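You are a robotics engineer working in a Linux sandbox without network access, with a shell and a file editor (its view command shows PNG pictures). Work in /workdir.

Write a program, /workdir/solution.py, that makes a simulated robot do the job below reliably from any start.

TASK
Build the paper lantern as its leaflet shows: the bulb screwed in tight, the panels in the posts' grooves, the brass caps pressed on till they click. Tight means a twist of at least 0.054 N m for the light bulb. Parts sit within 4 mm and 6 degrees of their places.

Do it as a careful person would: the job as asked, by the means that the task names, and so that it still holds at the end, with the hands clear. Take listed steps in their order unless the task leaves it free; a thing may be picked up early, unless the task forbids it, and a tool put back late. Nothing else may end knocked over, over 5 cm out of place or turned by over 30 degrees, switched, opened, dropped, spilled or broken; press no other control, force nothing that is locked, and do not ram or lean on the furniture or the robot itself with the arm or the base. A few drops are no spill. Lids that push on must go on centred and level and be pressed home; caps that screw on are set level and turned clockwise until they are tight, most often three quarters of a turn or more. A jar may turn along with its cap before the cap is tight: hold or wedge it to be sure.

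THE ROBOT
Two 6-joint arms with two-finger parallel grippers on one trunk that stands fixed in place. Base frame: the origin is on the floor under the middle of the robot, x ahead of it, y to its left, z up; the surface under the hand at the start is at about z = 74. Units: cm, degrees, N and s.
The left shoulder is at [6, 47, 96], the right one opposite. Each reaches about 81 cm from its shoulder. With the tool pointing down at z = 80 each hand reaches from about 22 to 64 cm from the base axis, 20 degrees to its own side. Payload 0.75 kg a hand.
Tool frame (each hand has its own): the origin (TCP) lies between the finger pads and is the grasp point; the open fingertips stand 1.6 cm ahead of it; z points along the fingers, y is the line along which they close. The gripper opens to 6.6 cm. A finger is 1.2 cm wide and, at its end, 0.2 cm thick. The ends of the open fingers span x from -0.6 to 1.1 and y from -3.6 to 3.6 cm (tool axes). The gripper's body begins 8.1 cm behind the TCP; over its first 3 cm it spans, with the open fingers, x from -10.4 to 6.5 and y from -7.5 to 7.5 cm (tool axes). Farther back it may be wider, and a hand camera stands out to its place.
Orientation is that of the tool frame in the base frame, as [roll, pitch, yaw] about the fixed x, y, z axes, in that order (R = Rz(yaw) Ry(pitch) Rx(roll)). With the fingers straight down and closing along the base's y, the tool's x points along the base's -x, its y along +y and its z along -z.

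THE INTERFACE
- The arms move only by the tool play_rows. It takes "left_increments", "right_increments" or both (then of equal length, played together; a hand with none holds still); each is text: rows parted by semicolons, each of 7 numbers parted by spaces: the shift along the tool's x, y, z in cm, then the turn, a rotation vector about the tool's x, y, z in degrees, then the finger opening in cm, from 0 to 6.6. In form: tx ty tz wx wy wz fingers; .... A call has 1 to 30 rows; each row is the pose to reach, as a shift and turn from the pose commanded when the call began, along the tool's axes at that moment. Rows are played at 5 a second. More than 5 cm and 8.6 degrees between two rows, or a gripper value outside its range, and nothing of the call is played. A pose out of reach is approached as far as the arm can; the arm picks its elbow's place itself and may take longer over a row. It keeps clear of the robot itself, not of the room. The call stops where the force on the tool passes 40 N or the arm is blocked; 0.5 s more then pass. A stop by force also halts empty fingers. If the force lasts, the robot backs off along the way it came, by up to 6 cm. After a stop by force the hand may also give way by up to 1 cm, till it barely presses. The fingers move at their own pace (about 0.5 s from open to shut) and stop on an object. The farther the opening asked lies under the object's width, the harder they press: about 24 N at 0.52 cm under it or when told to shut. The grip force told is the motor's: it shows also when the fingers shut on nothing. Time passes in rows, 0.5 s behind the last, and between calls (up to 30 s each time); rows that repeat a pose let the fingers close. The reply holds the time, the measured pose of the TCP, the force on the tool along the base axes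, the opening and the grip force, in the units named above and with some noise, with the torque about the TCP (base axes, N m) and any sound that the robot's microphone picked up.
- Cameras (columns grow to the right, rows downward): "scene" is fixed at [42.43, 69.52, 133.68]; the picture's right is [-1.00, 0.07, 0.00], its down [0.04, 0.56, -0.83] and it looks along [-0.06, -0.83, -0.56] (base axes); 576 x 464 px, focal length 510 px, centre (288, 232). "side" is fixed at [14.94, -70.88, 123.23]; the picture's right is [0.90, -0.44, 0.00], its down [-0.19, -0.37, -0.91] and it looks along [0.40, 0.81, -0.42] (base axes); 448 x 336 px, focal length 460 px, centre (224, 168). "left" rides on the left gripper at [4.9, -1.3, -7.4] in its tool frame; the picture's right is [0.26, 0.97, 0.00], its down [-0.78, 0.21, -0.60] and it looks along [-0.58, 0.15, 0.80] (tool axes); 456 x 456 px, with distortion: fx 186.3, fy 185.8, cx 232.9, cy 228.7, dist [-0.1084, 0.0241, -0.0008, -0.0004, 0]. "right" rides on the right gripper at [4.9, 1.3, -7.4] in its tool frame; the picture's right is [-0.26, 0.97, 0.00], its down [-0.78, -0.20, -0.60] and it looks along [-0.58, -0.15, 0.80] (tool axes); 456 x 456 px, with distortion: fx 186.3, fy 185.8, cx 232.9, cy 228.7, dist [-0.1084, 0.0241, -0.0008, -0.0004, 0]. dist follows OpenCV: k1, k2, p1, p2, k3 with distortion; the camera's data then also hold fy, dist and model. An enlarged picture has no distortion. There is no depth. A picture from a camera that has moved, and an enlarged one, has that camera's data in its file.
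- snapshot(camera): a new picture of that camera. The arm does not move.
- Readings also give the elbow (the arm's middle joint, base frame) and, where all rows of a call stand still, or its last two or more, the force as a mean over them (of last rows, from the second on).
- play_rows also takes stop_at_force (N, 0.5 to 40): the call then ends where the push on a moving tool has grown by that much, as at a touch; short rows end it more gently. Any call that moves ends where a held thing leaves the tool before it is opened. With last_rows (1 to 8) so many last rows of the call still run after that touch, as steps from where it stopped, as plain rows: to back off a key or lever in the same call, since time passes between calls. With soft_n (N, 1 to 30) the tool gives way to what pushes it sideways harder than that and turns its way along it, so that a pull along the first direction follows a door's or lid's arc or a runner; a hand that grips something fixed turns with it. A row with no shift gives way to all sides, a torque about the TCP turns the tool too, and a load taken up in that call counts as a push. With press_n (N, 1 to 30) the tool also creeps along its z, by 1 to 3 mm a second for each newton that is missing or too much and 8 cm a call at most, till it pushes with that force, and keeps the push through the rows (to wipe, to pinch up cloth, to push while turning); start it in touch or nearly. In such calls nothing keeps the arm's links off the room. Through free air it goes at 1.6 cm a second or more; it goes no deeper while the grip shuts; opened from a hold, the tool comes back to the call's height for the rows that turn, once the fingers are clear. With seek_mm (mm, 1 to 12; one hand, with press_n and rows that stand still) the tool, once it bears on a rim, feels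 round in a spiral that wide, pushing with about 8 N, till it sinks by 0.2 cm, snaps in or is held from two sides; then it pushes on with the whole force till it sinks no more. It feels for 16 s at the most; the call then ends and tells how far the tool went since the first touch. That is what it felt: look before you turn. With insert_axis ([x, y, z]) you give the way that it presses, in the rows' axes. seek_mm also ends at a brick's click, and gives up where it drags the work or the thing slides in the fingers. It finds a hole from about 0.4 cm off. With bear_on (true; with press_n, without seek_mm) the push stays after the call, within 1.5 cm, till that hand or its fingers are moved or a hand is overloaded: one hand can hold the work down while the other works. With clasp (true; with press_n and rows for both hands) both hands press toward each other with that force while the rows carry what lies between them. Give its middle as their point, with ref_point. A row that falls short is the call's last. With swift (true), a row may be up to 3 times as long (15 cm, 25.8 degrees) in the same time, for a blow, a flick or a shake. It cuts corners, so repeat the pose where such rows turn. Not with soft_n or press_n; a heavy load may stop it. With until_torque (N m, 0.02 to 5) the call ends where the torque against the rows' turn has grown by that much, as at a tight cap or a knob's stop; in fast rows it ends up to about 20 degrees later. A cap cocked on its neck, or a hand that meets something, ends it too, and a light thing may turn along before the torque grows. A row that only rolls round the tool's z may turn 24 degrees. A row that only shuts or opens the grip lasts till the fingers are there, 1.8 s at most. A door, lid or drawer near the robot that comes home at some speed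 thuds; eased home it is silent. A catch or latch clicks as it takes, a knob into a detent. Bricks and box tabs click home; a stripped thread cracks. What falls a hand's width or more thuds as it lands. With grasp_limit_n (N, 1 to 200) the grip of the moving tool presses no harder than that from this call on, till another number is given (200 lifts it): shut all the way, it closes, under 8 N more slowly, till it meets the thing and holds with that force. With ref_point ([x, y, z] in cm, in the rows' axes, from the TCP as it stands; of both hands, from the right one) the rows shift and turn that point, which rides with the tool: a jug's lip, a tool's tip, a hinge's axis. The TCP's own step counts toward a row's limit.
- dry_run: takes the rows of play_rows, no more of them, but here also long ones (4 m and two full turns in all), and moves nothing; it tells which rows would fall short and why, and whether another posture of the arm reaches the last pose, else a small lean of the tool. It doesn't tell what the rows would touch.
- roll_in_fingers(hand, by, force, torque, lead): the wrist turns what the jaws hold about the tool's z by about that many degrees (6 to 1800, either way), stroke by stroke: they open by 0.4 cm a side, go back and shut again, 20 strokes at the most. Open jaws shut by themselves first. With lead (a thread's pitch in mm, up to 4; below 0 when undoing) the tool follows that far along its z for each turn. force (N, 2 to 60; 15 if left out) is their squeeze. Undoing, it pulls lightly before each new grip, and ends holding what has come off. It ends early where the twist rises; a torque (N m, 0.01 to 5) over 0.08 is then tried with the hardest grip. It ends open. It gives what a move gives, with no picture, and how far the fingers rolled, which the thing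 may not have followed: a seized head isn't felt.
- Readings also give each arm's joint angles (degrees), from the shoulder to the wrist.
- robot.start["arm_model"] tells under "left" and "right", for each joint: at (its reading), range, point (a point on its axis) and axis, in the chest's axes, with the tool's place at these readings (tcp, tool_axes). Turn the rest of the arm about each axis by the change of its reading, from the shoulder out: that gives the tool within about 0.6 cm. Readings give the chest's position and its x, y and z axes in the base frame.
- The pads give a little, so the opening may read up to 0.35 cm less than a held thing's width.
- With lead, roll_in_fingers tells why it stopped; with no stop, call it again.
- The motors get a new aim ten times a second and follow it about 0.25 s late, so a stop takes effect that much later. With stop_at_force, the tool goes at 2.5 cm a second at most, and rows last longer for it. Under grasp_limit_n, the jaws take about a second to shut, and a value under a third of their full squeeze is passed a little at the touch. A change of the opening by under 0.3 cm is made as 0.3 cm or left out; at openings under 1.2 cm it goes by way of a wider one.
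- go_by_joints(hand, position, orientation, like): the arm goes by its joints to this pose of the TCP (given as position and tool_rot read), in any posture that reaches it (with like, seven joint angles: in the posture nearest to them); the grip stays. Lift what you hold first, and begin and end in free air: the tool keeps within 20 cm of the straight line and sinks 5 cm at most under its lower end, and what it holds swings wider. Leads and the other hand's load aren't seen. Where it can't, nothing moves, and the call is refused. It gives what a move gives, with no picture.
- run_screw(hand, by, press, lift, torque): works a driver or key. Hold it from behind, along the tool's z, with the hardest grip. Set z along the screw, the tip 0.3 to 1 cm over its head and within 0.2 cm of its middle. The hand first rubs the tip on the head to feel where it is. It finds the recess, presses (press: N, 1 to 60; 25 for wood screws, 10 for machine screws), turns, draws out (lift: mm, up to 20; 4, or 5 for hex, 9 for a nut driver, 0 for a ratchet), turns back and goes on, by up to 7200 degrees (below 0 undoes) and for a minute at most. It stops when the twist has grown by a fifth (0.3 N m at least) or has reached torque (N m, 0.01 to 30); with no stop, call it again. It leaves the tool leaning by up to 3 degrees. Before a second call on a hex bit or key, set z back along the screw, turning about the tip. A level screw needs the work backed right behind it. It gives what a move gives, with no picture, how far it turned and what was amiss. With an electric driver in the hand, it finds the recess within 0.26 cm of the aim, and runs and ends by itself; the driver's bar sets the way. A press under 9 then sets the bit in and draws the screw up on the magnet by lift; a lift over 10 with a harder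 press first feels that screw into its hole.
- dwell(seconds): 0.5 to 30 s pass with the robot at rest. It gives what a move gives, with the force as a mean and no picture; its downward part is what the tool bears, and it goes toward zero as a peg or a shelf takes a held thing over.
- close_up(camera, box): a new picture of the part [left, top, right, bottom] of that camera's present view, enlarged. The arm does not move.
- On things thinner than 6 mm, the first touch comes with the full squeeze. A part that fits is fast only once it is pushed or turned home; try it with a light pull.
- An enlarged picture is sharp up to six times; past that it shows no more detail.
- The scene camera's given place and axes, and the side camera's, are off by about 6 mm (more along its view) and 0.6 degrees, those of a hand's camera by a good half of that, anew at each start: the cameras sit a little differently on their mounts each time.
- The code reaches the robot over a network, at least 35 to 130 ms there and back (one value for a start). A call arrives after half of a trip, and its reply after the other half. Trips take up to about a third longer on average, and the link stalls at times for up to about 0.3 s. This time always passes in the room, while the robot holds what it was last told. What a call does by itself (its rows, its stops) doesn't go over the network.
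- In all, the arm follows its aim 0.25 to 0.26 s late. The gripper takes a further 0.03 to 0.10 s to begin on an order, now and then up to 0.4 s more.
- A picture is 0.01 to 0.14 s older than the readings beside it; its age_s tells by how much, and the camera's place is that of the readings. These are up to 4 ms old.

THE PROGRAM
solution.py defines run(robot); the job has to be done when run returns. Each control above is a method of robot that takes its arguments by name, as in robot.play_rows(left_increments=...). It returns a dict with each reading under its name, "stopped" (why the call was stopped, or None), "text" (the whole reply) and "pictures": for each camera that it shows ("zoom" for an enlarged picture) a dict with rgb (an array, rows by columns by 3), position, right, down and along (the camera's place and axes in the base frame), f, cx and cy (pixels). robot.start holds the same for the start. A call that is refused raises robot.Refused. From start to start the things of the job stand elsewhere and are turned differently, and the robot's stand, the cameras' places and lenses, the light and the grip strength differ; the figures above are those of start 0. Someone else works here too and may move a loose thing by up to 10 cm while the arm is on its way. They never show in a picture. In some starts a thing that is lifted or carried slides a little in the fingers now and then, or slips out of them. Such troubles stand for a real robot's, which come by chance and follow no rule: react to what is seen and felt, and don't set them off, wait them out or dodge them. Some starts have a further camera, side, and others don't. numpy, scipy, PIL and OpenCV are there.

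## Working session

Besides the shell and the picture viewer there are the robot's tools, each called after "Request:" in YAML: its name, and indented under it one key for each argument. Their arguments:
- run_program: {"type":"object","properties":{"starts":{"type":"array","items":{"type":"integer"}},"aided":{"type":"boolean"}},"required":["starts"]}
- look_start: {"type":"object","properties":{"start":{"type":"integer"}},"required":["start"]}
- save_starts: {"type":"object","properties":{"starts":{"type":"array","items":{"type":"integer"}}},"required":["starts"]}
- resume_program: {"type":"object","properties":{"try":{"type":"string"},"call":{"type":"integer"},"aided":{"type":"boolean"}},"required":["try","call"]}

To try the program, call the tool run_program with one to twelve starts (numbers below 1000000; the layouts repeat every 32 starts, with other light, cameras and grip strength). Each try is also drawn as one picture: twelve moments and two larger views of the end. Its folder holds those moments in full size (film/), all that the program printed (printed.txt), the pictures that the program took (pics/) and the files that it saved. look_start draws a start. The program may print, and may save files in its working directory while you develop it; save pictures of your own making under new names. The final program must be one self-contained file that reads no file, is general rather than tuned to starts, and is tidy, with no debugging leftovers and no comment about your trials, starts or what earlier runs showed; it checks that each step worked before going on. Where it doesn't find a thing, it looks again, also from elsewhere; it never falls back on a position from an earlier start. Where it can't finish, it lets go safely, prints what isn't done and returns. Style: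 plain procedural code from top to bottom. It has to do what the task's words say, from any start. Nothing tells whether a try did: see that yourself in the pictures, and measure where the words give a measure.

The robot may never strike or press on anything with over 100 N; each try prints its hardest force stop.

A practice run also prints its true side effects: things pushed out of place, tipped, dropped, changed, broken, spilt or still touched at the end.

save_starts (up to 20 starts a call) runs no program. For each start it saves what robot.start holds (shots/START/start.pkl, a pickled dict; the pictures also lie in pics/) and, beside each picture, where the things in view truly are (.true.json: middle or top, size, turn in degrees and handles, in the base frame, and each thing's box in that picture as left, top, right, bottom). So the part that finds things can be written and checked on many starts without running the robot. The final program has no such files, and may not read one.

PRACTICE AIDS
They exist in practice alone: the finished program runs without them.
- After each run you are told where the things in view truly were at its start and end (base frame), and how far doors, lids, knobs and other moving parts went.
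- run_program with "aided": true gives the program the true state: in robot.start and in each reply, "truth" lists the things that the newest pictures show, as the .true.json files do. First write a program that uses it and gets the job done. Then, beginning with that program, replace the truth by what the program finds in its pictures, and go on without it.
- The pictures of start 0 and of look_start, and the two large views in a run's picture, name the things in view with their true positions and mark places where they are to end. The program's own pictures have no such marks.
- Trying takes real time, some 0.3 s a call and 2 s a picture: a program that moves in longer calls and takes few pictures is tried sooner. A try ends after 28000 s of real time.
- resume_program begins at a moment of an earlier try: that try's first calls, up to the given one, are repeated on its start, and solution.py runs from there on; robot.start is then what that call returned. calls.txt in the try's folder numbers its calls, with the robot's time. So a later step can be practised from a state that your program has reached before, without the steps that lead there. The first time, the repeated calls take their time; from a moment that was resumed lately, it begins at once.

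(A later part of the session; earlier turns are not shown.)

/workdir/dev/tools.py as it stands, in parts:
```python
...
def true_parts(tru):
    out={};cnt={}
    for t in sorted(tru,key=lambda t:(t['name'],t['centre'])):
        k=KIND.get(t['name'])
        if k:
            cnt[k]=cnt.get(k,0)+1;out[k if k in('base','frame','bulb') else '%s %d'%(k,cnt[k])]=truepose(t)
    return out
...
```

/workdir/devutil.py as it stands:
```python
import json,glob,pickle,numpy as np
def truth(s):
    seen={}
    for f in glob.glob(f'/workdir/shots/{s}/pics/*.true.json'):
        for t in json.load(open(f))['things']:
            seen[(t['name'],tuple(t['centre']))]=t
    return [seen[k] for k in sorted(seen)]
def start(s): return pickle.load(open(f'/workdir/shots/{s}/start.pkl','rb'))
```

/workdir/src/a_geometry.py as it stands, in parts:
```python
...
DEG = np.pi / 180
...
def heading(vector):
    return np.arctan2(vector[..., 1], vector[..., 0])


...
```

```bash
cd /workdir && cat src/e_motion.py src/f_looking.py
```

```text
# ---------------------------------------------------------------- keeping clear of things

FAR = 6.0
GROUND = [(np.eye(4), np.array([((20, -120, 60), (120, 120, TABLE - 0.01))])),
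          (np.eye(4), np.array([((-30, -70, 70), (18.5, 70, 84))]))]


def box_list(bodies):
    """The poses of the middles of all the bodies' boxes, and their half sizes."""
    return (np.concatenate([pose[..., None, :, :] @ shift(*boxes.mean(1).T) for pose, boxes in bodies], -3),
            np.concatenate([(boxes[:, 1] - boxes[:, 0]) / 2 for _, boxes in bodies]))


def gaps(moving, fixed, far=FAR):
    """For each of the moving bodies' stacked poses, their distance from the fixed boxes (by separating axes)."""
    (a, half_a), (b, half_b) = box_list(moving), fixed
    local = ((a[:, :, None, None, :3, 3] - b[:, None, :3, 3]) @ b[:, :3, :3])[..., 0, :]
    rough = np.linalg.norm(np.maximum(np.abs(local) - half_b, 0), axis=-1) - np.linalg.norm(half_a, axis=1)[:, None]
    n, k, m = np.nonzero(rough < far)
    own = np.swapaxes(a[n, k, :3, :3], 1, 2) @ b[m, :3, :3]
    square = np.broadcast_to(np.eye(3), own.shape)
    axes = unit(np.concatenate([square, own, np.cross(square[:, :, None], own[:, None] + 1e-7).reshape(-1, 9, 3)], 1))
    apart = (np.abs(axes @ local[n, k, m, :, None]) - np.abs(axes) @ half_b[m, :, None]
             - np.abs(axes @ np.swapaxes(own, 1, 2)) @ half_a[k, :, None])
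    result = np.full(len(a), far)
    np.minimum.at(result, n, apart.max(1)[:, 0])
    return result


def grown(bodies, margin):
    return [(pose, boxes + np.array([[-margin], [margin]])) for pose, boxes in bodies]


def holder_of(cell, name):
    while name is not None and name not in HANDS:
        name = cell["parents"][name]
    return name


def arm_at(cell, hand, q, opening=None):
    """The bodies of an arm at these joint angles, with the part that it holds."""
    arm, links = cell["arms"][hand], link_poses(shoulder(cell, hand), q)
    bodies = arm_bodies(hand, links, arm["width"] if opening is None else opening)
    return bodies + [(links[6] @ cell["poses"][name], shape_of(name)["boxes"]) for name in [arm["holds"]] if name]


def loose_bodies(cell, without=()):
    return [(pose_of(cell, name), shape_of(name)["boxes"]) for name in parts(cell)
            if name not in without and not holder_of(cell, name)]


def room(cell, without=(), more=()):
    """The boxes of everything but the arms."""
    return box_list(GROUND + cell["scenery"] + cell["ceiling"] + loose_bodies(cell, without) + list(more))


def other_arm(cell, hand):
    return grown(arm_at(cell, OTHER[hand], joints(cell, OTHER[hand])), 2.0)


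# ---------------------------------------------------------------- finding a way

JOINT_REACH = np.array([45, 45, 35, 20, 22, 12])


def finely(way, step=1.0):
    """More postures along a way through the joints' space, so that no part of the arm goes far between two."""
    way = np.asarray(way)
    along = np.r_[0, np.cumsum(np.linalg.norm(np.diff(way, axis=0) * JOINT_REACH, axis=1) + 1e-6)]
    places = np.union1d(along, np.arange(0, along[-1], step))
    return np.stack([np.interp(places, along, joint) for joint in way.T], 1)


def straight_way(cell, hand, start, end):
    count = int(np.linalg.norm(start[:3, 3] - end[:3, 3]) / 0.7) + 3
    return posture(shoulder(cell, hand), between(start, end, np.linspace(0, 1, count)))


def find_way(cell, hand, goal, margin, fixed):
    """Postures that lead to the goal with a margin, which may be less near tight ends. None if there are none."""
    base, rng = shoulder(cell, hand), cell["random"]
    ends = np.array([joints(cell, hand), goal])
    tools = forward(base, ends)
    tight = gaps(arm_at(cell, hand, ends), fixed)

    def clear(qs):
        from_ends = np.linalg.norm((qs[:, None] - ends) * JOINT_REACH, axis=2)
        needed = np.minimum(margin, (tight - 0.15 + 0.1 * from_ends).min(1))
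        return gaps(arm_at(cell, hand, qs), fixed, margin + 0.1) >= needed

    if clear(finely(ends, 1.5)).all():
        return ends
    beside = [shift(0, 0, up) @ tools @ shift(0, 0, -back) for up in (0, 3, 7, 12, 18) for back in (0, 3, 8)][1:]
    around = (ends[0] + rng.uniform(size=(90, 1)) * (ends[1] - ends[0])
              + DEG * rng.normal((0, -18, 0, 0, 0, 0), (14, 14, 18, 20, 22, 22), (90, 6)))
    nodes = np.concatenate([posture(base, np.concatenate(beside)), around])
    nodes = np.concatenate([ends, nodes[(joint_room(nodes) > -8 * DEG) & clear(nodes)]])
    cost = np.linalg.norm((nodes[:, None] - nodes) * JOINT_REACH, axis=2) + 4
    checked = set()
    for _ in range(500):
        before = dijkstra(cost, indices=0, return_predecessors=True)[1]
        if before[1] < 0:
            break
        route = [1]
        while route[0]:
            route.insert(0, before[route[0]])
        for a, b in zip(route, route[1:]):
            if (a, b) not in checked and not clear(finely(nodes[[a, b]], 1.5)).all():
                cost[a, b] = cost[b, a] = np.inf
                break
            checked.add((a, b))
        else:
            return nodes[route]
    return None


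# ---------------------------------------------------------------- moving
# A joint trails its command by its friction, in the direction that it last turned, and by a trim
# that is learned on the spot.

FRICTION = DEG * np.array([0.05, 0.8, 0.35, 0.2, 0.25, 0.2])
USUAL_TRIM = DEG * np.array([0, 0.1, -0.65, 0, 0, 0])
PARKED = {"left": DEG * np.array([-25, -28, 118, 0, 75, 0]), "right": DEG * np.array([25, -28, 118, 0, 75, 0])}


def play(cell, hand, aims, opening=None, **options):
    """Sends rows that command these joint angles. Gives the robot's last reply."""
    arm = cell["arms"][hand]
    if opening is not None:
        arm["opening"] = opening
    for first in range(0, len(aims), 30):
        chunk = aims[first:first + 30]
        steps = inverse(forward(SHOULDER[hand], arm["aim"])) @ forward(SHOULDER[hand], chunk)
        rows = [np.r_[to_twist(step) / (1, 1, 1, DEG, DEG, DEG), arm["opening"]] for step in steps]
        text = "; ".join(" ".join(f"{value:.4f}" for value in row) for row in rows)
        reply = note(cell, cell["robot"].play_rows(**{hand + "_increments": text}, **options))
        arm["aim"] = chunk[-1]
        if reply["stopped"]:
            restate_aim(cell, hand)
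            break
    return reply


def restate_aim(cell, hand):
    """After the robot has moved or stopped by itself, commands the pose at which the hand is."""
    arm = cell["arms"][hand]
    arm["trim"], arm["way"] = USUAL_TRIM, np.zeros(6)
    arm["aim"] = arm["read"] + arm["trim"]
    tool = forward(SHOULDER[hand], arm["aim"])
    angles = np.insert(arm["aim"] * JOINT_SIGN[hand] / DEG, 2, 0)
    try:
        note(cell, cell["robot"].go_by_joints(hand=hand, position=tool[:3, 3].tolist(), like=angles.tolist(),
                                              orientation=Rotation.from_matrix(tool[:3, :3]).as_euler("xyz", True).tolist()))
    except cell["robot"].Refused:
        pass


def follow(cell, hand, way, pace=3.0, hold=0, **options):
    """Moves along a way of true postures, by about pace cm a row. Gives the robot's last reply."""
    arm = cell["arms"][hand]
    way = finely(way, 0.5)
    aims = [arm["aim"]]
    for before, q in zip(way, way[1:]):
        arm["way"] = np.clip(arm["way"] + (q - before) / (0.05 * DEG), -1, 1)
        arm["trim"] = USUAL_TRIM + (arm["trim"] - USUAL_TRIM) * np.exp(-np.abs(q - before) / (25 * DEG))
        aims.append(q - joints(cell, hand) + arm["read"] + arm["way"] * FRICTION + arm["trim"])
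    tools = forward(SHOULDER[hand], np.array(aims))
    steps = np.abs(np.diff(aims, axis=0)).max(1) / (2.0 * DEG)
    for k, step in enumerate(inverse(tools[:-1]) @ tools[1:]):
        twist = to_twist(step)
        steps[k] = max(steps[k], np.linalg.norm(twist[:3]), np.linalg.norm(twist[3:]) / (1.8 * DEG)) + 1e-9
    along = np.r_[0, np.cumsum(steps)]
    count = int(along[-1] / pace) + 1
    share = np.arange(1, count + 1) / count
    places = np.r_[share - 0.5 * np.sin(2 * np.pi * share) / (2 * np.pi), np.ones(hold)] * along[-1]
    return play(cell, hand, np.stack([np.interp(places, along, joint) for joint in np.array(aims).T], 1), **options)


def go_straight(cell, hand, pose, pace=1.5, **options):
    return follow(cell, hand, straight_way(cell, hand, pose_of(cell, hand), pose), pace, **options)


def settle(cell, hand, pose, tolerance=0.12, point=(0, 0, 0), tries=5):
    """Brings a point of the tool, in free air, to where it is with the tool at this pose."""
    arm, goal = cell["arms"][hand], posture(shoulder(cell, hand), pose)
    for attempt in range(tries):
        now, miss = pose_of(cell, hand), goal - joints(cell, hand)
        if (np.linalg.norm(apply(now, point) - apply(pose, point)) < tolerance
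                and np.linalg.norm(to_twist(inverse(now) @ pose)[3:]) < 1.2 * DEG):
            return
        if attempt:
            arm["trim"] = arm["trim"] + np.clip(0.8 * miss, -0.6 * DEG, 0.6 * DEG) * (arm["way"] * miss > 0)
        follow(cell, hand, [joints(cell, hand), goal], 1.5)


def set_fingers(cell, hand, opening, **options):
    return play(cell, hand, np.array([cell["arms"][hand]["aim"]] * 3), opening, **options)


def travel(cell, hand, goal, pace=3.0, **options):
    """Goes to a posture round all that is known. Tells whether the hand got there."""
    for margin in (2.5, 1.6, 1.0):
        way = find_way(cell, hand, goal, margin, room(cell, more=other_arm(cell, hand)))
        if way is not None:
            return not follow(cell, hand, way, pace * min(1, margin / 2), **options)["stopped"]
    return False


def make_room(cell, hand, postures):
    """Parks the other arm if this one, on its way through these postures, would come near it."""
    way = finely(np.concatenate([[joints(cell, hand)], postures]), 4.0)
    if gaps(arm_at(cell, hand, way), box_list(other_arm(cell, hand))).min() < 3:
        travel(cell, OTHER[hand], PARKED[OTHER[hand]])


# ---------------------------------------------------------------- measuring parts in pictures

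LEAST_QUALITY = 0.42


def screens(cell, camera, name):
    """The bodies that may hide a part from a camera."""
    bodies = [(pose_of(cell, other), shape_of(other)["boxes"]) for other in parts(cell) if other != name]
    for hand in HANDS:
        links = link_poses(shoulder(cell, hand), joints(cell, hand))
        if camera == hand + " camera":
            bodies.append((links[6], finger_boxes(cell["arms"][hand]["width"], np.arange(0, 9.1, 0.75))))
        else:
            bodies += arm_bodies(hand, links, cell["arms"][hand]["width"])
    return bodies + GROUND + cell["scenery"][:2]


def sighting(cell, camera, name):
    """A part's pose before a camera, its sensitivity and covariance, and the screens in the part's axes."""
    pose, rows = relation(cell, camera, name)
    back = inverse(pose_of(cell, name))
    return (pose, rows, rows @ cell["doubt"] @ rows.T + PICTURE_DOUBT,
            [(back @ body, boxes) for body, boxes in screens(cell, camera, name)])


def measure(cell, view, name):
    """Improves all estimates by a part's edges in a picture. Gives the match's quality, None if it is hidden."""
    pose, rows, spread, hiding = sighting(cell, view["camera"], name)
    fit = match_shape(view, shape_of(name), pose, spread, hiding)
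    if fit is None:
        return None
    if fit["quality"] < LEAST_QUALITY or fit["surprise"] > 35:
        return 0.0
    absorb(cell, rows, spread, fit["information"], fit["twist"])
    return fit["quality"]


def zoom_box(cell, camera, points):
    """The box of a camera's picture that shows the points, or as many of them as it can."""
    lens = cell["lenses"][camera]
    pixels = np.clip(to_pixels(lens, apply(inverse(pose_of(cell, camera)), points)), 0, lens["size"])
    low, high = pixels.min(0), pixels.max(0)
    half = lens["size"] / 2 * np.clip(((high - low) / lens["size"]).max(), 1 / 6, 1)
    middle = np.clip((low + high) / 2, half, lens["size"] - half)
    return np.round(np.r_[middle - half, middle + half]).astype(int)


def round_about(points, radius):
    return (np.reshape(points, (-1, 1, 3)) + radius * np.r_[np.eye(3), -np.eye(3)]).reshape(-1, 3)


def corners_of_shape(shape, pose):
    return apply(pose, list(itertools.product(*zip(shape["boxes"].min((0, 1)), shape["boxes"].max((0, 1))))))


def corners_of(cell, name):
    return corners_of_shape(shape_of(name), pose_of(cell, name))


def take_view(cell, camera, points):
    """An enlarged picture of the place where these points are."""
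    reply = cell["robot"].close_up(camera=camera.split()[0], box=zoom_box(cell, camera, points).tolist())
    return make_view(camera, reply["pictures"]["zoom"])


def look(cell, camera, names, points):
    """Measures the parts in one picture of the points. Gives each part's quality."""
    view = take_view(cell, camera, points)
    return {name: measure(cell, view, name) for name in names}


# ---------------------------------------------------------------- choosing where to look from

def imagine_look(cell, camera, names, points):
    """Lessens the doubts as a picture would. Gives the number of edge samples of each part."""
    lens, box = cell["lenses"][camera], zoom_box(cell, camera, points)
    scale = lens["size"][0] / (box[2] - box[0])
    view = dict(lens, focal=lens["focal"] * scale, centre=(lens["centre"] - box[:2]) * scale)
    counts = []
    for name in names:
        pose, rows, spread, hiding = sighting(cell, camera, name)
        samples = edge_samples(view, shape_of(name), pose, hiding)
        counts.append(len(samples[0]))
        if counts[-1] >= 30:
            _, normals, motion = sample_motion(view, pose, *samples[:2])
            slopes = (normals[:, None] @ motion)[:, 0]
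            absorb(cell, rows, spread, 0.4 * slopes.T @ (slopes / sample_variance(view, pose, samples)[:, None]))
    return counts


def viewpoints(cell, hand, point, distances, margin, keep_off=(), count=40):
    """Postures, well clear of everything, in which the hand's camera has a point in sight."""
    rng, n = cell["random"], 2500
    mount, base = cell["poses"][hand + " camera"], shoulder(cell, hand)
    azimuth = heading(point - base[:3, 3]) + rng.normal(0, 50 * DEG, n)
    tools = (tool_turn(azimuth, rng.uniform(-25, 60, n) * DEG) @ turn_x(rng.normal(0, 20 * DEG, n))
             @ turn_z(rng.normal(0, 25 * DEG, n)))
    sight = unit(np.c_[rng.uniform(-0.5, 0.5, n), rng.uniform(-0.55, 0.25, n), np.ones(n)])
    target = apply(mount, sight * rng.uniform(*distances, (n, 1)))
    tools[:, :3, 3] = point - (tools[:, :3, :3] @ target[:, :, None])[..., 0]
    qs = posture(base, tools)
    qs = qs[joint_room(qs) > 3 * DEG][:10 * count]
    if len(qs) == 0:
        return qs
    fixed = room(cell, more=other_arm(cell, hand) + list(keep_off))
    return qs[gaps(arm_at(cell, hand, qs), fixed, margin + 0.1) > margin][:count]


def imagine_at(cell, hand, q):
    trial = copy_of(cell)
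    set_reading(trial, hand, q - joints(cell, hand) + cell["arms"][hand]["read"])
    return trial


def joint_travel(cell, hand, q):
    return np.linalg.norm((q - joints(cell, hand)) * JOINT_REACH, axis=-1)


def calibrate(cell, hand, rounds=8):
    """Looks at the known parts from very different postures, till the hand's true pose follows from its joints."""
    camera = hand + " camera"
    for done in range(rounds):
        target = apply(pose_of(cell, "base"), (0, 0, 3))
        qs = viewpoints(cell, hand, target, (20, 42), 5.5 if done < 3 else 4, count=120)
        gains = []
        for q in qs:
            trial = imagine_at(cell, hand, q)
            spread = sighting(trial, camera, "base")[2]
            shown = imagine_look(trial, camera, ["base"], corners_of(cell, "base"))[0]
            gains.append(np.linalg.slogdet(spread)[1] - np.linalg.slogdet(sighting(trial, camera, "base")[2])[1]
                         - 20 * (shown < 400) - joint_travel(cell, hand, q) / (6 if done < 2 else 60))
        if len(qs) and travel(cell, hand, qs[np.argmax(gains)], hold=1):
            border = 1 + 2 * point_doubt(cell, camera, "base", [(0, 0, 0)])
            look(cell, camera, ["base"], round_about(corners_of(cell, "base"), border))
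```

```bash
cd /workdir && cat src/g_finding.py dev/tools.py dev/harness.py dev/e1.py build.py
```

```text
# ---------------------------------------------------------------- finding the parts: by colour, then by edges

DARK, ORANGE, BRASS, PALE, WHITE, BARE = range(6)
BENCH = shift(*combinations(np.arange(23, 72, 0.5), np.arange(-62, 48, 0.5), [TABLE]))[:, :3, 3]
SLOTS = {"post rack": [shift(0, y, 0) for y in (-7.8, -2.6, 2.6, 7.8)],
         "panel rack": [flat_pose(x, 0, np.pi / 2, 0.4) for x in (-6, -2, 2, 6)]}
LYING = {"cap": shift(-1.35, 0, 0.85) @ turn_y(90 * DEG), "bulb": shift(-3.6, 0, 0.8) @ turn_y(79 * DEG)}


def grid_points(xs, ys, zs):
    return np.stack(combinations(xs, ys, zs), 1).astype(float)


def rim_points(x, y, z):
    points = grid_points(np.linspace(-x, x, 5), np.linspace(-y, y, 5), [z])
    return points[(np.abs(points[:, 0]) == x) | (np.abs(points[:, 1]) == y)]


def all_round(count, period=2 * np.pi):
    return np.arange(count) * period / count


def colour_pattern(kind):
    """How a part may rest on the table, and probes (points, colour, weight) that tell it by its colours.

    The first probe's first point shows its colour however the part is turned.
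    """
    if kind == "base":
        return turn_z(all_round(9, np.pi / 2)), [
            (grid_points([0, -0.8, 0.8], [0, -0.8, 0.8], [4]), PALE, 0.4), (rim_points(6.4, 6.4, 1.6), DARK, 0.7),
            (rim_points(8.8, 8.8, 1.2), DARK, -0.4)]
    if kind == "frame":
        return turn_z(all_round(18, np.pi)), [
            (grid_points([0, -2.5, 2.5], [0], [4]), DARK, 0.3), (rim_points(5.9, 5.9, 0.6), DARK, 0.8),
            (rim_points(7.8, 7.8, 0.5), DARK, -0.4), (grid_points([-2, 2], [-2.4, 0, 2.4], [0]), DARK, -0.25)]
    if kind == "post rack":
        return turn_z(np.arange(-12, 13, 3) * DEG), [
            (grid_points([0], [2.6, -2.6, 7.8, -7.8], [9, 3.5, 6, 12, 15]), ORANGE, 1.1),
            (grid_points([-2.4, 0, 2.4], [-10.4, -5.2, 0, 5.2, 10.4], [6, 14]), ORANGE, -0.5)]
    if kind == "panel rack":
        slots = [2, -2, 6, -6]
        return turn_z(np.arange(-12, 13, 3) * DEG), [
            (grid_points(slots, [0, -2.3, 2.3], [13.5]), ORANGE, 0.6),
            (grid_points(slots, [-4.6, 4.6], [4, 8, 12]), ORANGE, 0.7),
            (grid_points([-8, 0, 8], [-6.3, 6.3], [6, 15]), ORANGE, -0.4)]
    if kind == "bulb":
        return turn_z(all_round(24)) @ LYING[kind], [
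            (np.r_[grid_points([0], [0], [3.6, 2.3, 6.6]), grid_points([0], [-1.1, 1.1], [3.6, 5.6])], WHITE, 1.0),
            (np.r_[grid_points([0], [-2.7, 2.7], [2, 5.5]), grid_points([0], [0], [-1, 8.8])], WHITE, -0.6),
            (grid_points([0], [-1.3, 1.3], [0.4]), WHITE, -0.2)]
    return np.r_[turn_z(all_round(24)) @ LYING[kind], [np.eye(4)]], [
        (np.r_[grid_points([0], [0], [1.35, 0.4, 2.3]), grid_points([0], [-0.55, 0.55], [0.25, 1, 1.85])], BRASS, 1.1),
        (np.r_[grid_points([0], [-1.5, 1.5], [0.3, 1.3, 2.3]), grid_points([0], [0], [-0.9, 3.5])], BRASS, -0.6)]


def colour_layers(rgb):
    """Redness, yellowness and brightness, which shade changes little."""
    logs = np.log(cv2.GaussianBlur(rgb, (0, 0), 0.7).astype(np.float32) + 10)
    return np.array([logs[..., 0] - logs[..., 1], logs[..., 1] - logs[..., 2], logs.mean(2)])


def colour_maps(view):
    """For each colour of the kit, how much each pixel has it. They are judged against the wood of the table."""
    layers = colour_layers(view["rgb"])
    wood = (np.abs(layers[0] - 0.15) < 0.09) & (np.abs(layers[1] - 0.25) < 0.11) & (layers[2] > 4)
    table = np.median(layers[:, wood], axis=1) if wood.mean() > 0.03 else np.array([0.15, 0.25, 4.8])
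    red, yellow, bright = layers - table[:, None, None]

    def over(value, softness):
        return np.clip(0.5 + value / softness, 0, 1)

    pale = over(-0.045 - red, 0.05) * over(-0.04 - yellow, 0.07)
    return np.array([
        over(1.1 * red - yellow - 0.1, 0.06) * over(red + 0.125, 0.04) * over(0.07 - yellow, 0.1) * over(0.3 - bright, 0.4),
        over(red - 0.11, 0.07) * over(1.5 * red + 0.08 - yellow, 0.1) * over(yellow, 0.1),
        over(yellow - 1.5 * red - 0.15, 0.12) * over(yellow - 0.14, 0.1),
        pale * over(bright + 0.45, 0.3), pale * over(bright - 0.12, 0.25),
        over(0.07 - np.abs(red), 0.03) * over(0.11 - np.abs(yellow), 0.04)])


def colour_at(cell, view, colour, points):
    """How much of a colour the picture shows at points of the room; nothing where they lie outside it."""
    if "colours" not in view:
        view["colours"] = colour_maps(view)
    seen = apply(inverse(pose_of(cell, view["camera"])), points)
    pixels = np.clip(to_pixels(view, seen) + 0.5, 0, view["size"] - 1).astype(int)
    return view["colours"][colour, pixels[..., 1], pixels[..., 0]] * inside_picture(view, seen, 0)


def colour_guesses(cell, view, kind, places):
    """Poses of a part at the places on the table, with how well each suits the picture's colours; best first."""
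    rests, probes = colour_pattern(kind)
    places = places[colour_at(cell, view, probes[0][1], places + apply(rests[0], probes[0][0][0])) > 0.3]
    scores = np.array([sum(weight * colour_at(cell, view, colour, places[:, None] + apply(rest, points)).mean(1)
                           for points, colour, weight in probes) for rest in rests])
    rest, place = np.unravel_index(np.argsort(-scores.ravel())[:4000], scores.shape)
    return shift(*places[place].T) @ rests[rest], scores[rest, place], places[place]


def enter_part(cell, camera, name, pose):
    """Enters a part where a camera shows it, a rack with what stands in it. Gives the names to be measured."""
    middle = corners_of_shape(shape_of(name), pose).mean(0)
    axes = inverse(pose) @ shift(*middle)
    set_frame(cell, name, pose, doubt((8, 8, 0.02), (0.1, 0.1, 40), axes) + doubt(0.03, 2) * (kind_of(name) in LYING))
    rows = relation(cell, camera, name)[1]
    near = doubt((0.45, 0.45, 50), (200, 200, 2.5 if name in SLOTS else 8), axes)
    absorb(cell, rows, rows @ cell["doubt"] @ rows.T + PICTURE_DOUBT, np.linalg.inv(near))
    if name not in SLOTS:
        return [name]
    names = [f"{name.split()[0]} {k + 1}" for k in range(4)]
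    for member, place in zip(names, SLOTS[name]):
        set_frame(cell, member, place, standing_doubt(member), name)
    return names


def standing_doubt(name):
    """How a part may stand in its slot of a rack."""
    return doubt((0.15, 0.08, 0.03), (2, 0.15, 0.7)) if kind_of(name) == "panel" else doubt((0.08, 0.08, 0.03), (0.5, 0.5, 2))


def examine(cell, camera, name, guess):
    """Takes a close picture of a guess, and enters the part if its edges are there."""
    corners = corners_of_shape(shape_of(name), guess)
    if name in SLOTS:
        corners = np.r_[corners, corners + 15 * Z]
    view = take_view(cell, camera, round_about(corners, 1.8))
    places = grid_points(*[np.arange(-2, 2.1, 0.2) + value for value in corners.mean(0)[:2]], [TABLE])
    poses, scores, _ = colour_guesses(cell, view, kind_of(name), places)
    poses, best, best_quality = poses[scores > max(0.3, scores.max(initial=0) - 0.35)], None, 0.5
    for _ in range(1 if name in SLOTS else 7):
        if len(poses) == 0:
            break
        trial = copy_of(cell)
        qualities = [measure(trial, view, member) or 0 for member in enter_part(trial, camera, name, poses[0])]
        quality = np.median(qualities)
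        if quality > best_quality:
            best, best_quality = trial, quality
        poses = poses[np.trace(poses[:, :3, :3] @ poses[0, :3, :3].T, axis1=1, axis2=2) < 1 + 2 * np.cos(25 * DEG)]
    if best:
        cell.update(best)
    return best is not None


def free_places(cell, places, radius, without=()):
    """Which places on the table have no known thing within a radius."""
    poses, halves = box_list(GROUND[1:] + cell["scenery"] + loose_bodies(cell, without))
    local = ((places[:, None, None] + 1.2 * Z - poses[:, None, :3, 3]) @ poses[:, :3, :3])[:, :, 0]
    return np.linalg.norm(np.maximum(np.abs(local) - halves, 0), axis=2).min(1) > radius


def search_view(cell, camera, missing, places):
    """Looks for the missing parts in one camera's picture of these places. Gives those that are still missing."""
    view = take_view(cell, camera, places)
    missing = list(missing)
    for kind in dict.fromkeys(kind_of(name) for name in missing):
        poses, scores, spots = colour_guesses(cell, view, kind, places[free_places(cell, places, 0.5, missing)])
        left, misses = scores > 0.42, 0
        while left.any() and misses < 2 and kind in map(kind_of, missing):
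            best, name = np.argmax(left), next(name for name in missing if kind_of(name) == kind)
            if examine(cell, camera, name, poses[best]):
                missing.remove(name)
                set_scenery(cell)
            else:
                misses += 1
            left &= np.linalg.norm(spots - spots[best], axis=1) > (1.9 if kind == "cap" else 5)
    return missing


def in_sight(cell, camera, points):
    """Which points a camera sees, and not from too far."""
    pose = pose_of(cell, camera)
    seen = apply(inverse(pose), points)
    lens = cell["lenses"][camera]
    sighted = inside_picture(lens, seen, 20) & (np.linalg.norm(seen, axis=1) < lens["focal"][0] / 3.6)
    for body, boxes in screens(cell, camera, None):
        sighted &= ~blocked(apply(inverse(body), points), apply(inverse(body), pose[:3, 3]), boxes)
    return sighted


def find_parts(cell, missing, hands=HANDS, near=None, rounds=10):
    """Searches the table, or its part near a point, for parts. Gives those that were not found."""
    places = BENCH if near is None else BENCH[np.linalg.norm(BENCH - near, axis=1) < 16]
    samples = places[::37][free_places(cell, places[::37], 1, missing)] + Z
    unseen = np.ones(len(samples))
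    cameras = [camera for camera in cell["lenses"] if camera.split()[0] not in HANDS]
    cameras = cameras if near is None else [hands[0] + " camera"] + cameras
    for turn in range(len(cameras) + rounds):
        if not missing:
            break
        if turn < len(cameras):
            camera = cameras[turn]
        else:
            target = samples[cell["random"].choice(len(samples), p=unseen / unseen.sum())]
            options = [(hand, q) for hand in hands for q in viewpoints(cell, hand, target, (28, 48), 4, count=20)]
            if not options:
                continue
            hand, q = max(options, key=lambda option: unseen @ in_sight(
                imagine_at(cell, *option), option[0] + " camera", samples))
            if not travel(cell, hand, q, hold=1):
                continue
            camera = hand + " camera"
        sighted = in_sight(cell, camera, samples)
        if sighted.any():
            unseen[sighted] *= 0.15 if turn >= len(cameras) else 0.5
            missing = search_view(cell, camera, missing, places[cKDTree(samples[sighted]).query(places)[0] < 6])
    return missing


def set_scenery(cell):
    """Keeps the arms off what is no part of the job: the leaflets behind the kit and the other kits beside it."""
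    if not all(rack in cell["poses"] for rack in SLOTS):
        cell["scenery"], cell["ceiling"] = [], [(np.eye(4), np.array([((22, -90, 70), (90, 90, 93)),
                                                                       ((66, -90, 70), (90, 90, 108))], float))]
        return
    rack = pose_of(cell, "post rack")
    leaning = np.array([((0, -50, 0), (12, 70, 34))], float)
    cell["scenery"] = [(rack @ shift(33.7, 0, 0) @ turn_y(28 * DEG), leaning),
                       (rack @ shift(28, -120, 0) @ turn_y(28 * DEG), leaning),
                       (rack, np.array([((-9, -110, 0), (23, -43.5, 9.5)), ((-3.5, -110, 0), (21.5, -42.3, 2)),
                                        ((-2.8, -37.6, 0), (2.8, -32, 3.2)), ((2.5, 15.2, 0), (26, 38, 5.5)),
                                        ((-9, 32, 0), (34, 90, 12))], float))]
    cell["ceiling"] = []
import pickle,time,json,glob,os
from PIL import Image
np.set_printoptions(precision=2,suppress=True,linewidth=200)
KIND={'lantern base':'base','lantern top frame':'frame','lantern post':'post','paper panel':'panel','brass post cap':'cap','light bulb':'bulb'}
def truepose(t):
    n=t['name'];x,y,z=t['centre'];a=t['yaw']*DEG
    if 'bulb' in n: return shift(x,y,z)@turn_z(a+np.pi)@turn_y(t['tilt']*DEG)@shift(0,0,-t['size'][2]/2)
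    if 'cap' in n: return shift(x,y,z)@turn_z(a)@turn_y(t['tilt']*DEG)@shift(0,0,-t['size'][2]/2)
    return flat_pose(x,y,a,z-t['size'][2]/2)
def true_parts(tru):
    out={};cnt={}
    for t in sorted(tru,key=lambda t:(t['name'],t['centre'])):
        k=KIND.get(t['name'])
        if k:
            cnt[k]=cnt.get(k,0)+1;out[k if k in('base','frame','bulb') else '%s %d'%(k,cnt[k])]=truepose(t)
    return out
def put_truth(cell,tru):
    P=true_parts(tru)
    for n,T in P.items():
        k=kind_of(n);set_frame(cell,n,T,{'panel':doubt((.05,.3,.03),(2,.2,.5)),'cap':doubt(.06,1),'bulb':doubt(.2,2),'post':doubt((.05,.05,.03),(.3,.3,1))}.get(k,doubt((.05,.05,.01),(.05,.05,.5))))
    p=P['post 1'][:3,3];set_frame(cell,'post rack',flat_pose(p[0],p[1]+7.8,0),doubt(.05,.1));set_frame(cell,'panel rack',flat_pose(p[0]+18,p[1]+12.3,0),doubt(.05,.1))
    if 'set_scenery' in globals(): set_scenery(cell)
def loadpic(f):
    p=json.load(open(f[:-4]+'.json'));p['rgb']=np.array(Image.open(f).convert('RGB'));return p
def draw(view,items,scale=1):
    im=cv2.resize(view['rgb'],None,fx=scale,fy=scale,interpolation=cv2.INTER_CUBIC)
    for pose,fit in items:
        px=(to_pixels(view,apply(pose,fit['samples'][0]))+0.5)*scale-0.5
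        for p,a in zip(px,fit['agree']): cv2.circle(im,tuple(np.round(p*8).astype(int)),6,(0,255,0) if a>0.4 else (255,0,0),-1,cv2.LINE_AA,3)
    return im
def drawboxes(im,view,cam,bodies,col=(0,255,255),scale=1):
    for pose,boxes in bodies:
        for lo,hi in boxes:
            for l in prism(np.array([hi[:2],(lo[0],hi[1]),lo[:2],(hi[0],lo[1])]),lo[2],hi[2]):
                P=apply(inverse(cam)@pose,np.linspace(l[0],l[1],6))
                if (P[:,2]>1).all(): cv2.polylines(im,[np.round(((to_pixels(view,P)+.5)*scale-.5)*8).astype(np.int32)],False,col,1,cv2.LINE_AA,3)
    return im
def grid(ims,cols,out='/tmp/m.png',size=None):
    if size: ims=[cv2.resize(i,None,fx=size/max(i.shape[:2]),fy=size/max(i.shape[:2]),interpolation=cv2.INTER_AREA) for i in ims]
    h=max(i.shape[0] for i in ims);w=max(i.shape[1] for i in ims);W=np.zeros((h*((len(ims)+cols-1)//cols),w*cols,3),np.uint8)
    for k,i in enumerate(ims): W[k//cols*h:k//cols*h+i.shape[0],k%cols*w:k%cols*w+i.shape[1]]=i
    Image.fromarray(W).save(out)
class Fake:
    Refused=ValueError
    def __init__(s,st): s.start=st
def loadview(run,n):
    c,v=pickle.load(open(glob.glob(f'/workdir/runs/{run}*/views/%04d.pkl'%n)[0],'rb'));P=np.zeros((216,216));k=len(c['doubt']);P[:k,:k]=c['doubt'];c['doubt']=P;return c,v
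def rect(v,pose,o,ex,ey,W,H,s=40):
    u,w=np.meshgrid(np.arange(W*s)/s,np.arange(H*s)/s);P=np.array(o)+u[...,None]*np.array(ex)+w[...,None]*np.array(ey)
    px=to_pixels(v,apply(pose,P.reshape(-1,3))).reshape(P.shape[:2]+(2,)).astype(np.float32)
    im=cv2.remap(v['rgb'],px[...,0],px[...,1],cv2.INTER_CUBIC)
    for k in range(W): cv2.line(im,(k*s,0),(k*s,8),(0,255,255))
    for k in range(H): cv2.line(im,(0,k*s),(8,k*s),(0,255,255))
    return im
import re,traceback
DEV={'n':0,'t':0,'log':None,'views':0,'t0':time.time(),'last':None,'cell':None}
def say(*a):
    if DEV['log'] is None: DEV['log']=open('log.txt','w');os.makedirs('views',exist_ok=True)
    print('[%d %.0fs]'%(DEV['n'],DEV['t']),*[('%.2f'%x if isinstance(x,float) else x) for x in a],file=DEV['log'],flush=True)
class Proxy:
    def __init__(s,robot): s.r=robot;s.start=robot.start;s.Refused=robot.Refused
    def __getattr__(s,k):
        def call(**kw):
            try: r=getattr(s.r,k)(**kw)
            except s.Refused as e: say('REFUSED',k,str(e)[:300]);raise
            DEV['n']+=1;DEV['t']=r.get('time_s',DEV['t']);DEV['last']=r
            extra=[l for l in r['text'].splitlines() if not re.match(r'(time_s|left_|right_|chest|left joints|right joints)',l) and l.strip()]
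            if k not in('close_up','snapshot') and (r['stopped'] or extra): say('   reply',k,r['stopped'],' | '.join(extra)[:400])
            return r
        return call
def bare(cell): return dict(copy_of(cell),robot=None,lenses={k:{a:b for a,b in v.items() if a in('camera','dist','focal','centre','size')} for k,v in cell['lenses'].items()})
def checkpoint(cell,label):
    pickle.dump((DEV['n'],label,bare(cell)),open('cp_%04d.pkl'%DEV['n'],'wb'));say('CHECKPOINT',label)
def restore(robot,path):
    n,label,cell=pickle.load(open(path,'rb'));DEV['n']=n;cell['robot']=robot;note(cell,robot.start);return cell
_take_view=take_view
def take_view(cell,camera,points):
    v=_take_view(cell,camera,points);v['id']=DEV['n'];v['fits']=[]
    if DEV['log'] is None: say('')
    c=bare(cell);c['doubt']=c['doubt'].astype(np.float32) if 0 else c['doubt'][:6*len(c['slots']),:6*len(c['slots'])]
    pickle.dump((c,v),open('views/%04d.pkl'%v['id'],'wb'));Image.fromarray(v['rgb']).save('views/%04d.jpg'%v['id'],quality=88);return v
_match_shape=match_shape
def match_shape(view,shape,pose,spread,screens=()):
    f=_match_shape(view,shape,pose,spread,screens);DEV['fit']=(pose,f);return f
_measure=measure
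def measure(cell,view,name):
    q=_measure(cell,view,name);pose,f=DEV['fit']
    if 'id' in view:
        if f:
            say('   see',view['id'],view['camera'].split()[0],name,'q%.2f n%d s%.0f'%(f['quality'],f['count'],f['surprise']),'' if q else 'REJECTED',f['twist'][:3],(f['twist'][3:]/DEG).round(1))
            view['fits'].append((pose@from_twist(f['twist']),f));Image.fromarray(draw(view,view['fits'])).save('views/%04d.jpg'%view['id'],quality=88)
        else: say('   see',view['id'],view['camera'].split()[0],name,'hidden')
    return q
def brief(T): return '%s yaw %.1f tilt %.1f'%(T[:3,3],heading(T[:3,0] if abs(T[2,2])>.7 else T[:3,2])/DEG,np.arccos(np.clip(T[2,2],-1,1))/DEG)
def guarded(f):
    def run(robot):
        try: f(Proxy(robot))
        except Exception: say(traceback.format_exc());print(traceback.format_exc()[-700:])
        say('END real %.0fs cpu %.0fs'%(time.time()-DEV['t0'],time.process_time()))
    return run
import sys;sys.path.insert(0,'/workdir')
from devutil import truth as saved_truth,start as saved_start
def which_start(robot):
    for s in range(32):
        if os.path.exists(f'/workdir/shots/{s}') and np.allclose(saved_start(s)['pictures']['scene']['position'],robot.start['pictures']['scene']['position'],atol=.02): return s
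def scenery(cell):
    cell['scenery']=[(pose_of(cell,'post rack')@shift(33.5,0,0)@turn_y(27*DEG),np.array([((0,-100,0),(5,100,34))],float)),
      (pose_of(cell,'post rack'),np.array([((-10,-90,0),(30,-42,10)),((-3,-38,0),(3,-31.5,3.2)),((2,15,0),(26,60,6))],float))]
@guarded
def run(robot):
    cell=start_cell(robot);put_truth(cell,saved_truth(which_start(robot)));scenery(cell)
    for h in HANDS: restate_aim(cell,h)
    for h in HANDS: say('park',travel(cell,h,PARKED[h]))
    for c in ('scene camera','side camera'): look(cell,c,['base','frame'],round_about(corners_of(cell,'base'),2))
    for h in ('right','left'):
        calibrate(cell,h);say(h,cell['angles'][h+' offsets']/DEG,cell['poses'][h+' camera'][:3,3],np.sqrt(np.diag(cell['doubt'])[slot(cell,h+' camera')][:3]));travel(cell,h,PARKED[h])
    checkpoint(cell,'calibrated')
    for h,name,n in (('right','bulb',4),('left','panel 1',4),('left','post 2',2),('right','frame',2)):
        c=corners_of(cell,name)
        for q in viewpoints(cell,h,c.mean(0),(16,26),3)[:n]:
            travel(cell,h,q,hold=1);look(cell,h+' camera',[name],round_about(c,0.8))
        travel(cell,h,PARKED[h])
    # gripper seen by the other hand
    for az,w in ((-45,6.6),(45,1.6),(100,0)):
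        T=shift(34,-2,100)@tool_turn(az*DEG,0*DEG)
        if az==100: T=shift(34,-2,100)@tool_turn(-135*DEG,0)
        q=posture(shoulder(cell,'left'),T);make_room(cell,'left',[q]);travel(cell,'left',q,opening=w,hold=1)
        qs=viewpoints(cell,'right',T[:3,3]+[0,0,3],(20,30),3,count=200);e=forward(shoulder(cell,'right'),qs)@cell['poses']['right camera']
        travel(cell,'right',qs[np.argmin(e[:,2,3])],hold=1)
        take_view(cell,'right camera',round_about(T[:3,3]+[0,0,1.5],4));take_view(cell,'right camera',round_about(T[:3,3]+[0,0,7],12))
        take_view(cell,'left camera',round_about(T[:3,3],2.5));take_view(cell,'scene camera',round_about(T[:3,3]+[0,0,7],11))
    travel(cell,'right',PARKED['right'],opening=6.6)
    # fine positioning
    h='left';rng=np.random.default_rng(0);log=[]
    for lean in (20,45):
        T0=shift(46,2,103)@tool_turn(0,lean*DEG);pt=apply(inverse(T0),T0[:3,3]-[0,0,12]);travel(cell,h,posture(shoulder(cell,h),T0))
        for k in range(4):
            T=shift(*rng.normal(0,.5,3))@T0;go_straight(cell,h,shift(0,0,2)@T);go_straight(cell,h,T);E=[]
            for i in range(6):
                E.append(apply(pose_of(cell,h),pt)-apply(T,pt));settle(cell,h,T,0.0,pt,tries=2) if i%2==0 else None
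            say('settle',lean,*[(e*10).round(1) for e in E[::2]],((apply(pose_of(cell,h),pt)-apply(T,pt))*10).round(1))
        for pace in (0.5,):
            off=np.zeros(3)
            for k in range(14):
                T=shift(*off)@T0;a=cell['arms'][h]
                qa,qb=posture(shoulder(cell,h),shift(0,0,1.2)@T),posture(shoulder(cell,h),T)
                follow(cell,h,[joints(cell,h),qa,qb],pace)
                e=apply(pose_of(cell,h),pt)-apply(T0,pt);say('peck',lean,(off*10).round(1),(e*10).round(1),(joints(cell,h)-qb)/DEG)
                if k>3: off-=0.7*e
    checkpoint(cell,'tests')
    # move the base by its socket
    B=pose_of(cell,'base');G=shift(*apply(B,(0,0,4.6)))@tool_turn(-45*DEG,25*DEG)
    say(travel(cell,h,posture(shoulder(cell,h),G@shift(0,0,-6)),opening=5.5,hold=1));look(cell,'left camera',['base'],corners_of(cell,'base'))
    B=pose_of(cell,'base');G=shift(*apply(B,(0,0,4.85)))@tool_turn(-45*DEG,25*DEG);go_straight(cell,h,G);settle(cell,h,G);r=set_fingers(cell,h,0);say('width',r['left_width'],r['left_grasp_force'],r['left_force'])
    set_frame(cell,'base',inverse(pose_of(cell,h))@B,doubt(.15,2),h)
    r=go_straight(cell,h,shift(0,0,2)@G,hold=1);say('lifted',r['left_width'],r['left_force'],brief(pose_of(cell,h)));look(cell,'left camera',['base'],corners_of(cell,'base'));look(cell,'side camera',['base'],corners_of(cell,'base'));say(brief(pose_of(cell,'base')))
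    T=flat_pose(45.5,-2,heading(B[:3,0])+35*DEG)@inverse(B)@G;T=shift(-3,-1,0)@T
    go_straight(cell,h,shift(0,0,2)@T);go_straight(cell,h,shift(0,0,-.3)@T);set_fingers(cell,h,5.5);go_straight(cell,h,T@shift(0,0,-7))
"""build.py            -> final solution.py
build.py dev/x.py ..  -> development build with the harness and these scripts appended"""
import sys,glob
text=''.join(open(f).read() for f in sorted(glob.glob('/workdir/src/*.py')))
if len(sys.argv)>1:
    text+='\n'+''.join(open(f).read()+'\n' for f in ['/workdir/dev/tools.py','/workdir/dev/harness.py']+sys.argv[1:])
compile(text,'solution.py','exec');open('/workdir/solution.py','w').write(text);print(len(text.splitlines()),'lines')
```

View /workdir/start0/pics/000_scene.png

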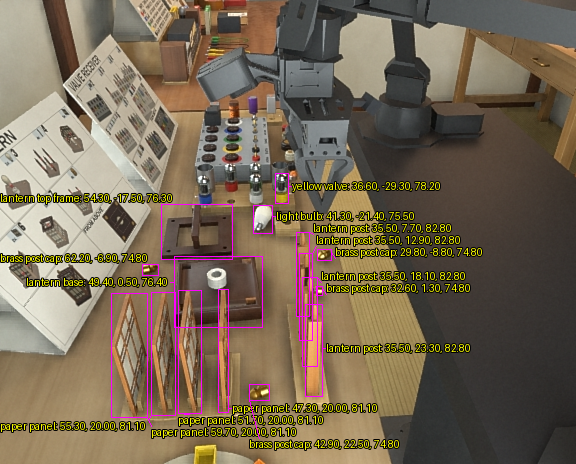

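```bash
cd /workdir && cat devutil.py dev/lib.py && python3 - <<'E'
exec(open('dev/lib.py').read())
from devutil import *
for s in range(16):
    P=true_parts(truth(s)); st=start(s)
    print(s,'side' if 'side' in st['pictures'] else '    ','post1',P['post 1'][:2,3] if 'post 1' in P else None,'base',P['base'][:2,3],round(heading(P['base'][:3,0])/DEG),'frame',P['frame'][:2,3],round(heading(P['frame'][:3,0])/DEG),'bulb',(P['bulb'][:2,3].round(0),round(heading(P['bulb'][:3,2])/DEG)) if 'bulb' in P else None,'caps',[(*P[c][:2,3].round(0).astype(int).tolist(),round(heading(P[c][:3,2])/DEG)) for c in P if c.startswith('cap')])
E
```

```text
import json,glob,pickle,numpy as np
def truth(s):
    seen={}
    for f in glob.glob(f'/workdir/shots/{s}/pics/*.true.json'):
        for t in json.load(open(f))['things']:
            seen[(t['name'],tuple(t['centre']))]=t
    return [seen[k] for k in sorted(seen)]
def start(s): return pickle.load(open(f'/workdir/shots/{s}/start.pkl','rb'))
import sys,glob,pickle,time,json,os
sys.path.insert(0,'/workdir')
for _f in sorted(glob.glob('/workdir/src/*.py')): exec(compile(open(_f).read(),_f,'exec'))
exec(open('/workdir/dev/tools.py').read())
from devutil import truth,start
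0 side post1 [35.5  7.7] base [49.4  0.5] 94 frame [ 54.3 -17.5] -88 bulb (array([ 42., -18.]), -108) caps [(29, -10, 36), (31, 1, -7), (42, 22, 21), (63, -7, -163)]
1 side post1 [ 35.5 -12.3] base [ 54.1 -18.1] -177 frame [ 55.1 -36.8] -112 bulb (array([ 33., -33.]), -109) caps [(37, -17, -93), (37, -30, -10), (42, 5, 105), (42, -27, -53)]
2 side post1 [35.5  7.7] base [49.7  3.8] 143 frame [ 52.  -16.2] -97 bulb (array([ 40., -17.]), 111) caps [(29, -5, 25), (30, -13, 54), (39, -22, 67), (62, -3, -24)]
3 side post1 [30.5  2.7] base [53.  -2.2] 19 frame [ 53.3 -20.4] -96 bulb (array([41.,  5.]), -126) caps [(35, -12, -29), (38, -27, 0), (42, -11, 121), (43, -18, 153)]
4 side post1 [35.5  7.7] base [47.7  3.8] -102 frame [ 48.7 -15.7] -4 bulb (array([60.,  3.]), 80) caps [(31, 2, 84), (31, -1, 5), (35, -13, 112), (41, 23, 54)]
5 side post1 [35.5 12.7] base [47.5  8.6] 99 frame [ 50.4 -13.2] -177 bulb (array([60., -8.]), 75) caps [(29, 24, 36), (33, -4, 4), (44, 19, 136), (68, 7, 142)]
6 side post1 [35.5  7.7] base [49.7  3.4] 61 frame [ 53.3 -14.9] -90 bulb (array([ 32., -14.]), 2) caps [(28, 9, -66), (34, -8, 75), (44, -20, -126), (65, -7, 177)]
7 side post1 [30.5  2.7] base [53.5 -0.7] -102 frame [ 53.  -18.8] 165 bulb (array([41., -9.]), 151) caps [(27, -10, -139), (36, -27, -16), (40, -20, -105), (56, -32, 137)]
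8 side post1 [ 35.5 -12.3] base [ 53.7 -17.5] -133 frame [ 57.8 -38.6] -89 bulb (array([ 39., -40.]), 24) caps [(29, 8, -2), (39, -31, -142), (38, -19, -23), (42, 1, -117)]
9 side post1 [ 35.5 -12.3] base [ 56.  -16.3] -125 frame [ 52.6 -35.4] -96 bulb (array([ 37., -30.]), 59) caps [(35, 11, 117), (41, -11, -69), (41, -1, 20), (43, 6, -109)]
10 side post1 [30.5  2.7] base [47.3  0.6] -175 frame [ 47.6 -21.9] -19 bulb (array([ 32., -12.]), 96) caps [(29, 27, -31), (35, 7, -87), (38, -12, 99), (55, -10, -179)]
11 side post1 [35.5  7.7] base [52.7  3. ] 27 frame [ 58.6 -17.8] -104 bulb (array([ 31., -25.]), 86) caps [(35, -9, -156), (41, 2, -93), (42, -9, -25), (44, -20, -77)]
12 side post1 [30.5  2.7] base [51.8 -2.5] 150 frame [ 54.6 -23.7] -98 bulb (array([ 37., -32.]), 101) caps [(32, -19, 87), (37, -10, 171), (35, 8, 7), (36, 1, -51)]
13 side post1 [35.5  7.7] base [50.  -0.4] 179 frame [ 53.1 -17.3] 9 bulb (array([ 26., -27.]), 30) caps [(27, 15, 30), (31, -1, 121), (36, 0, 24), (62, -7, 78)]
14 side post1 [30.5  2.7] base [48.  -2.2] -92 frame [ 52.6 -21.3] -173 bulb (array([ 41., -28.]), 113) caps [(27, 33, 4), (31, -7, 115), (32, -17, -138), (61, -1, 99)]
15 side post1 [30.5  7.7] base [40.8  0.3] 174 frame [ 51.2 -18. ] -166 bulb (array([62.,  3.]), 156) caps [(25, -3, 65), (28, -8, -122), (39, -14, 103), (62, -5, 159)]
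```

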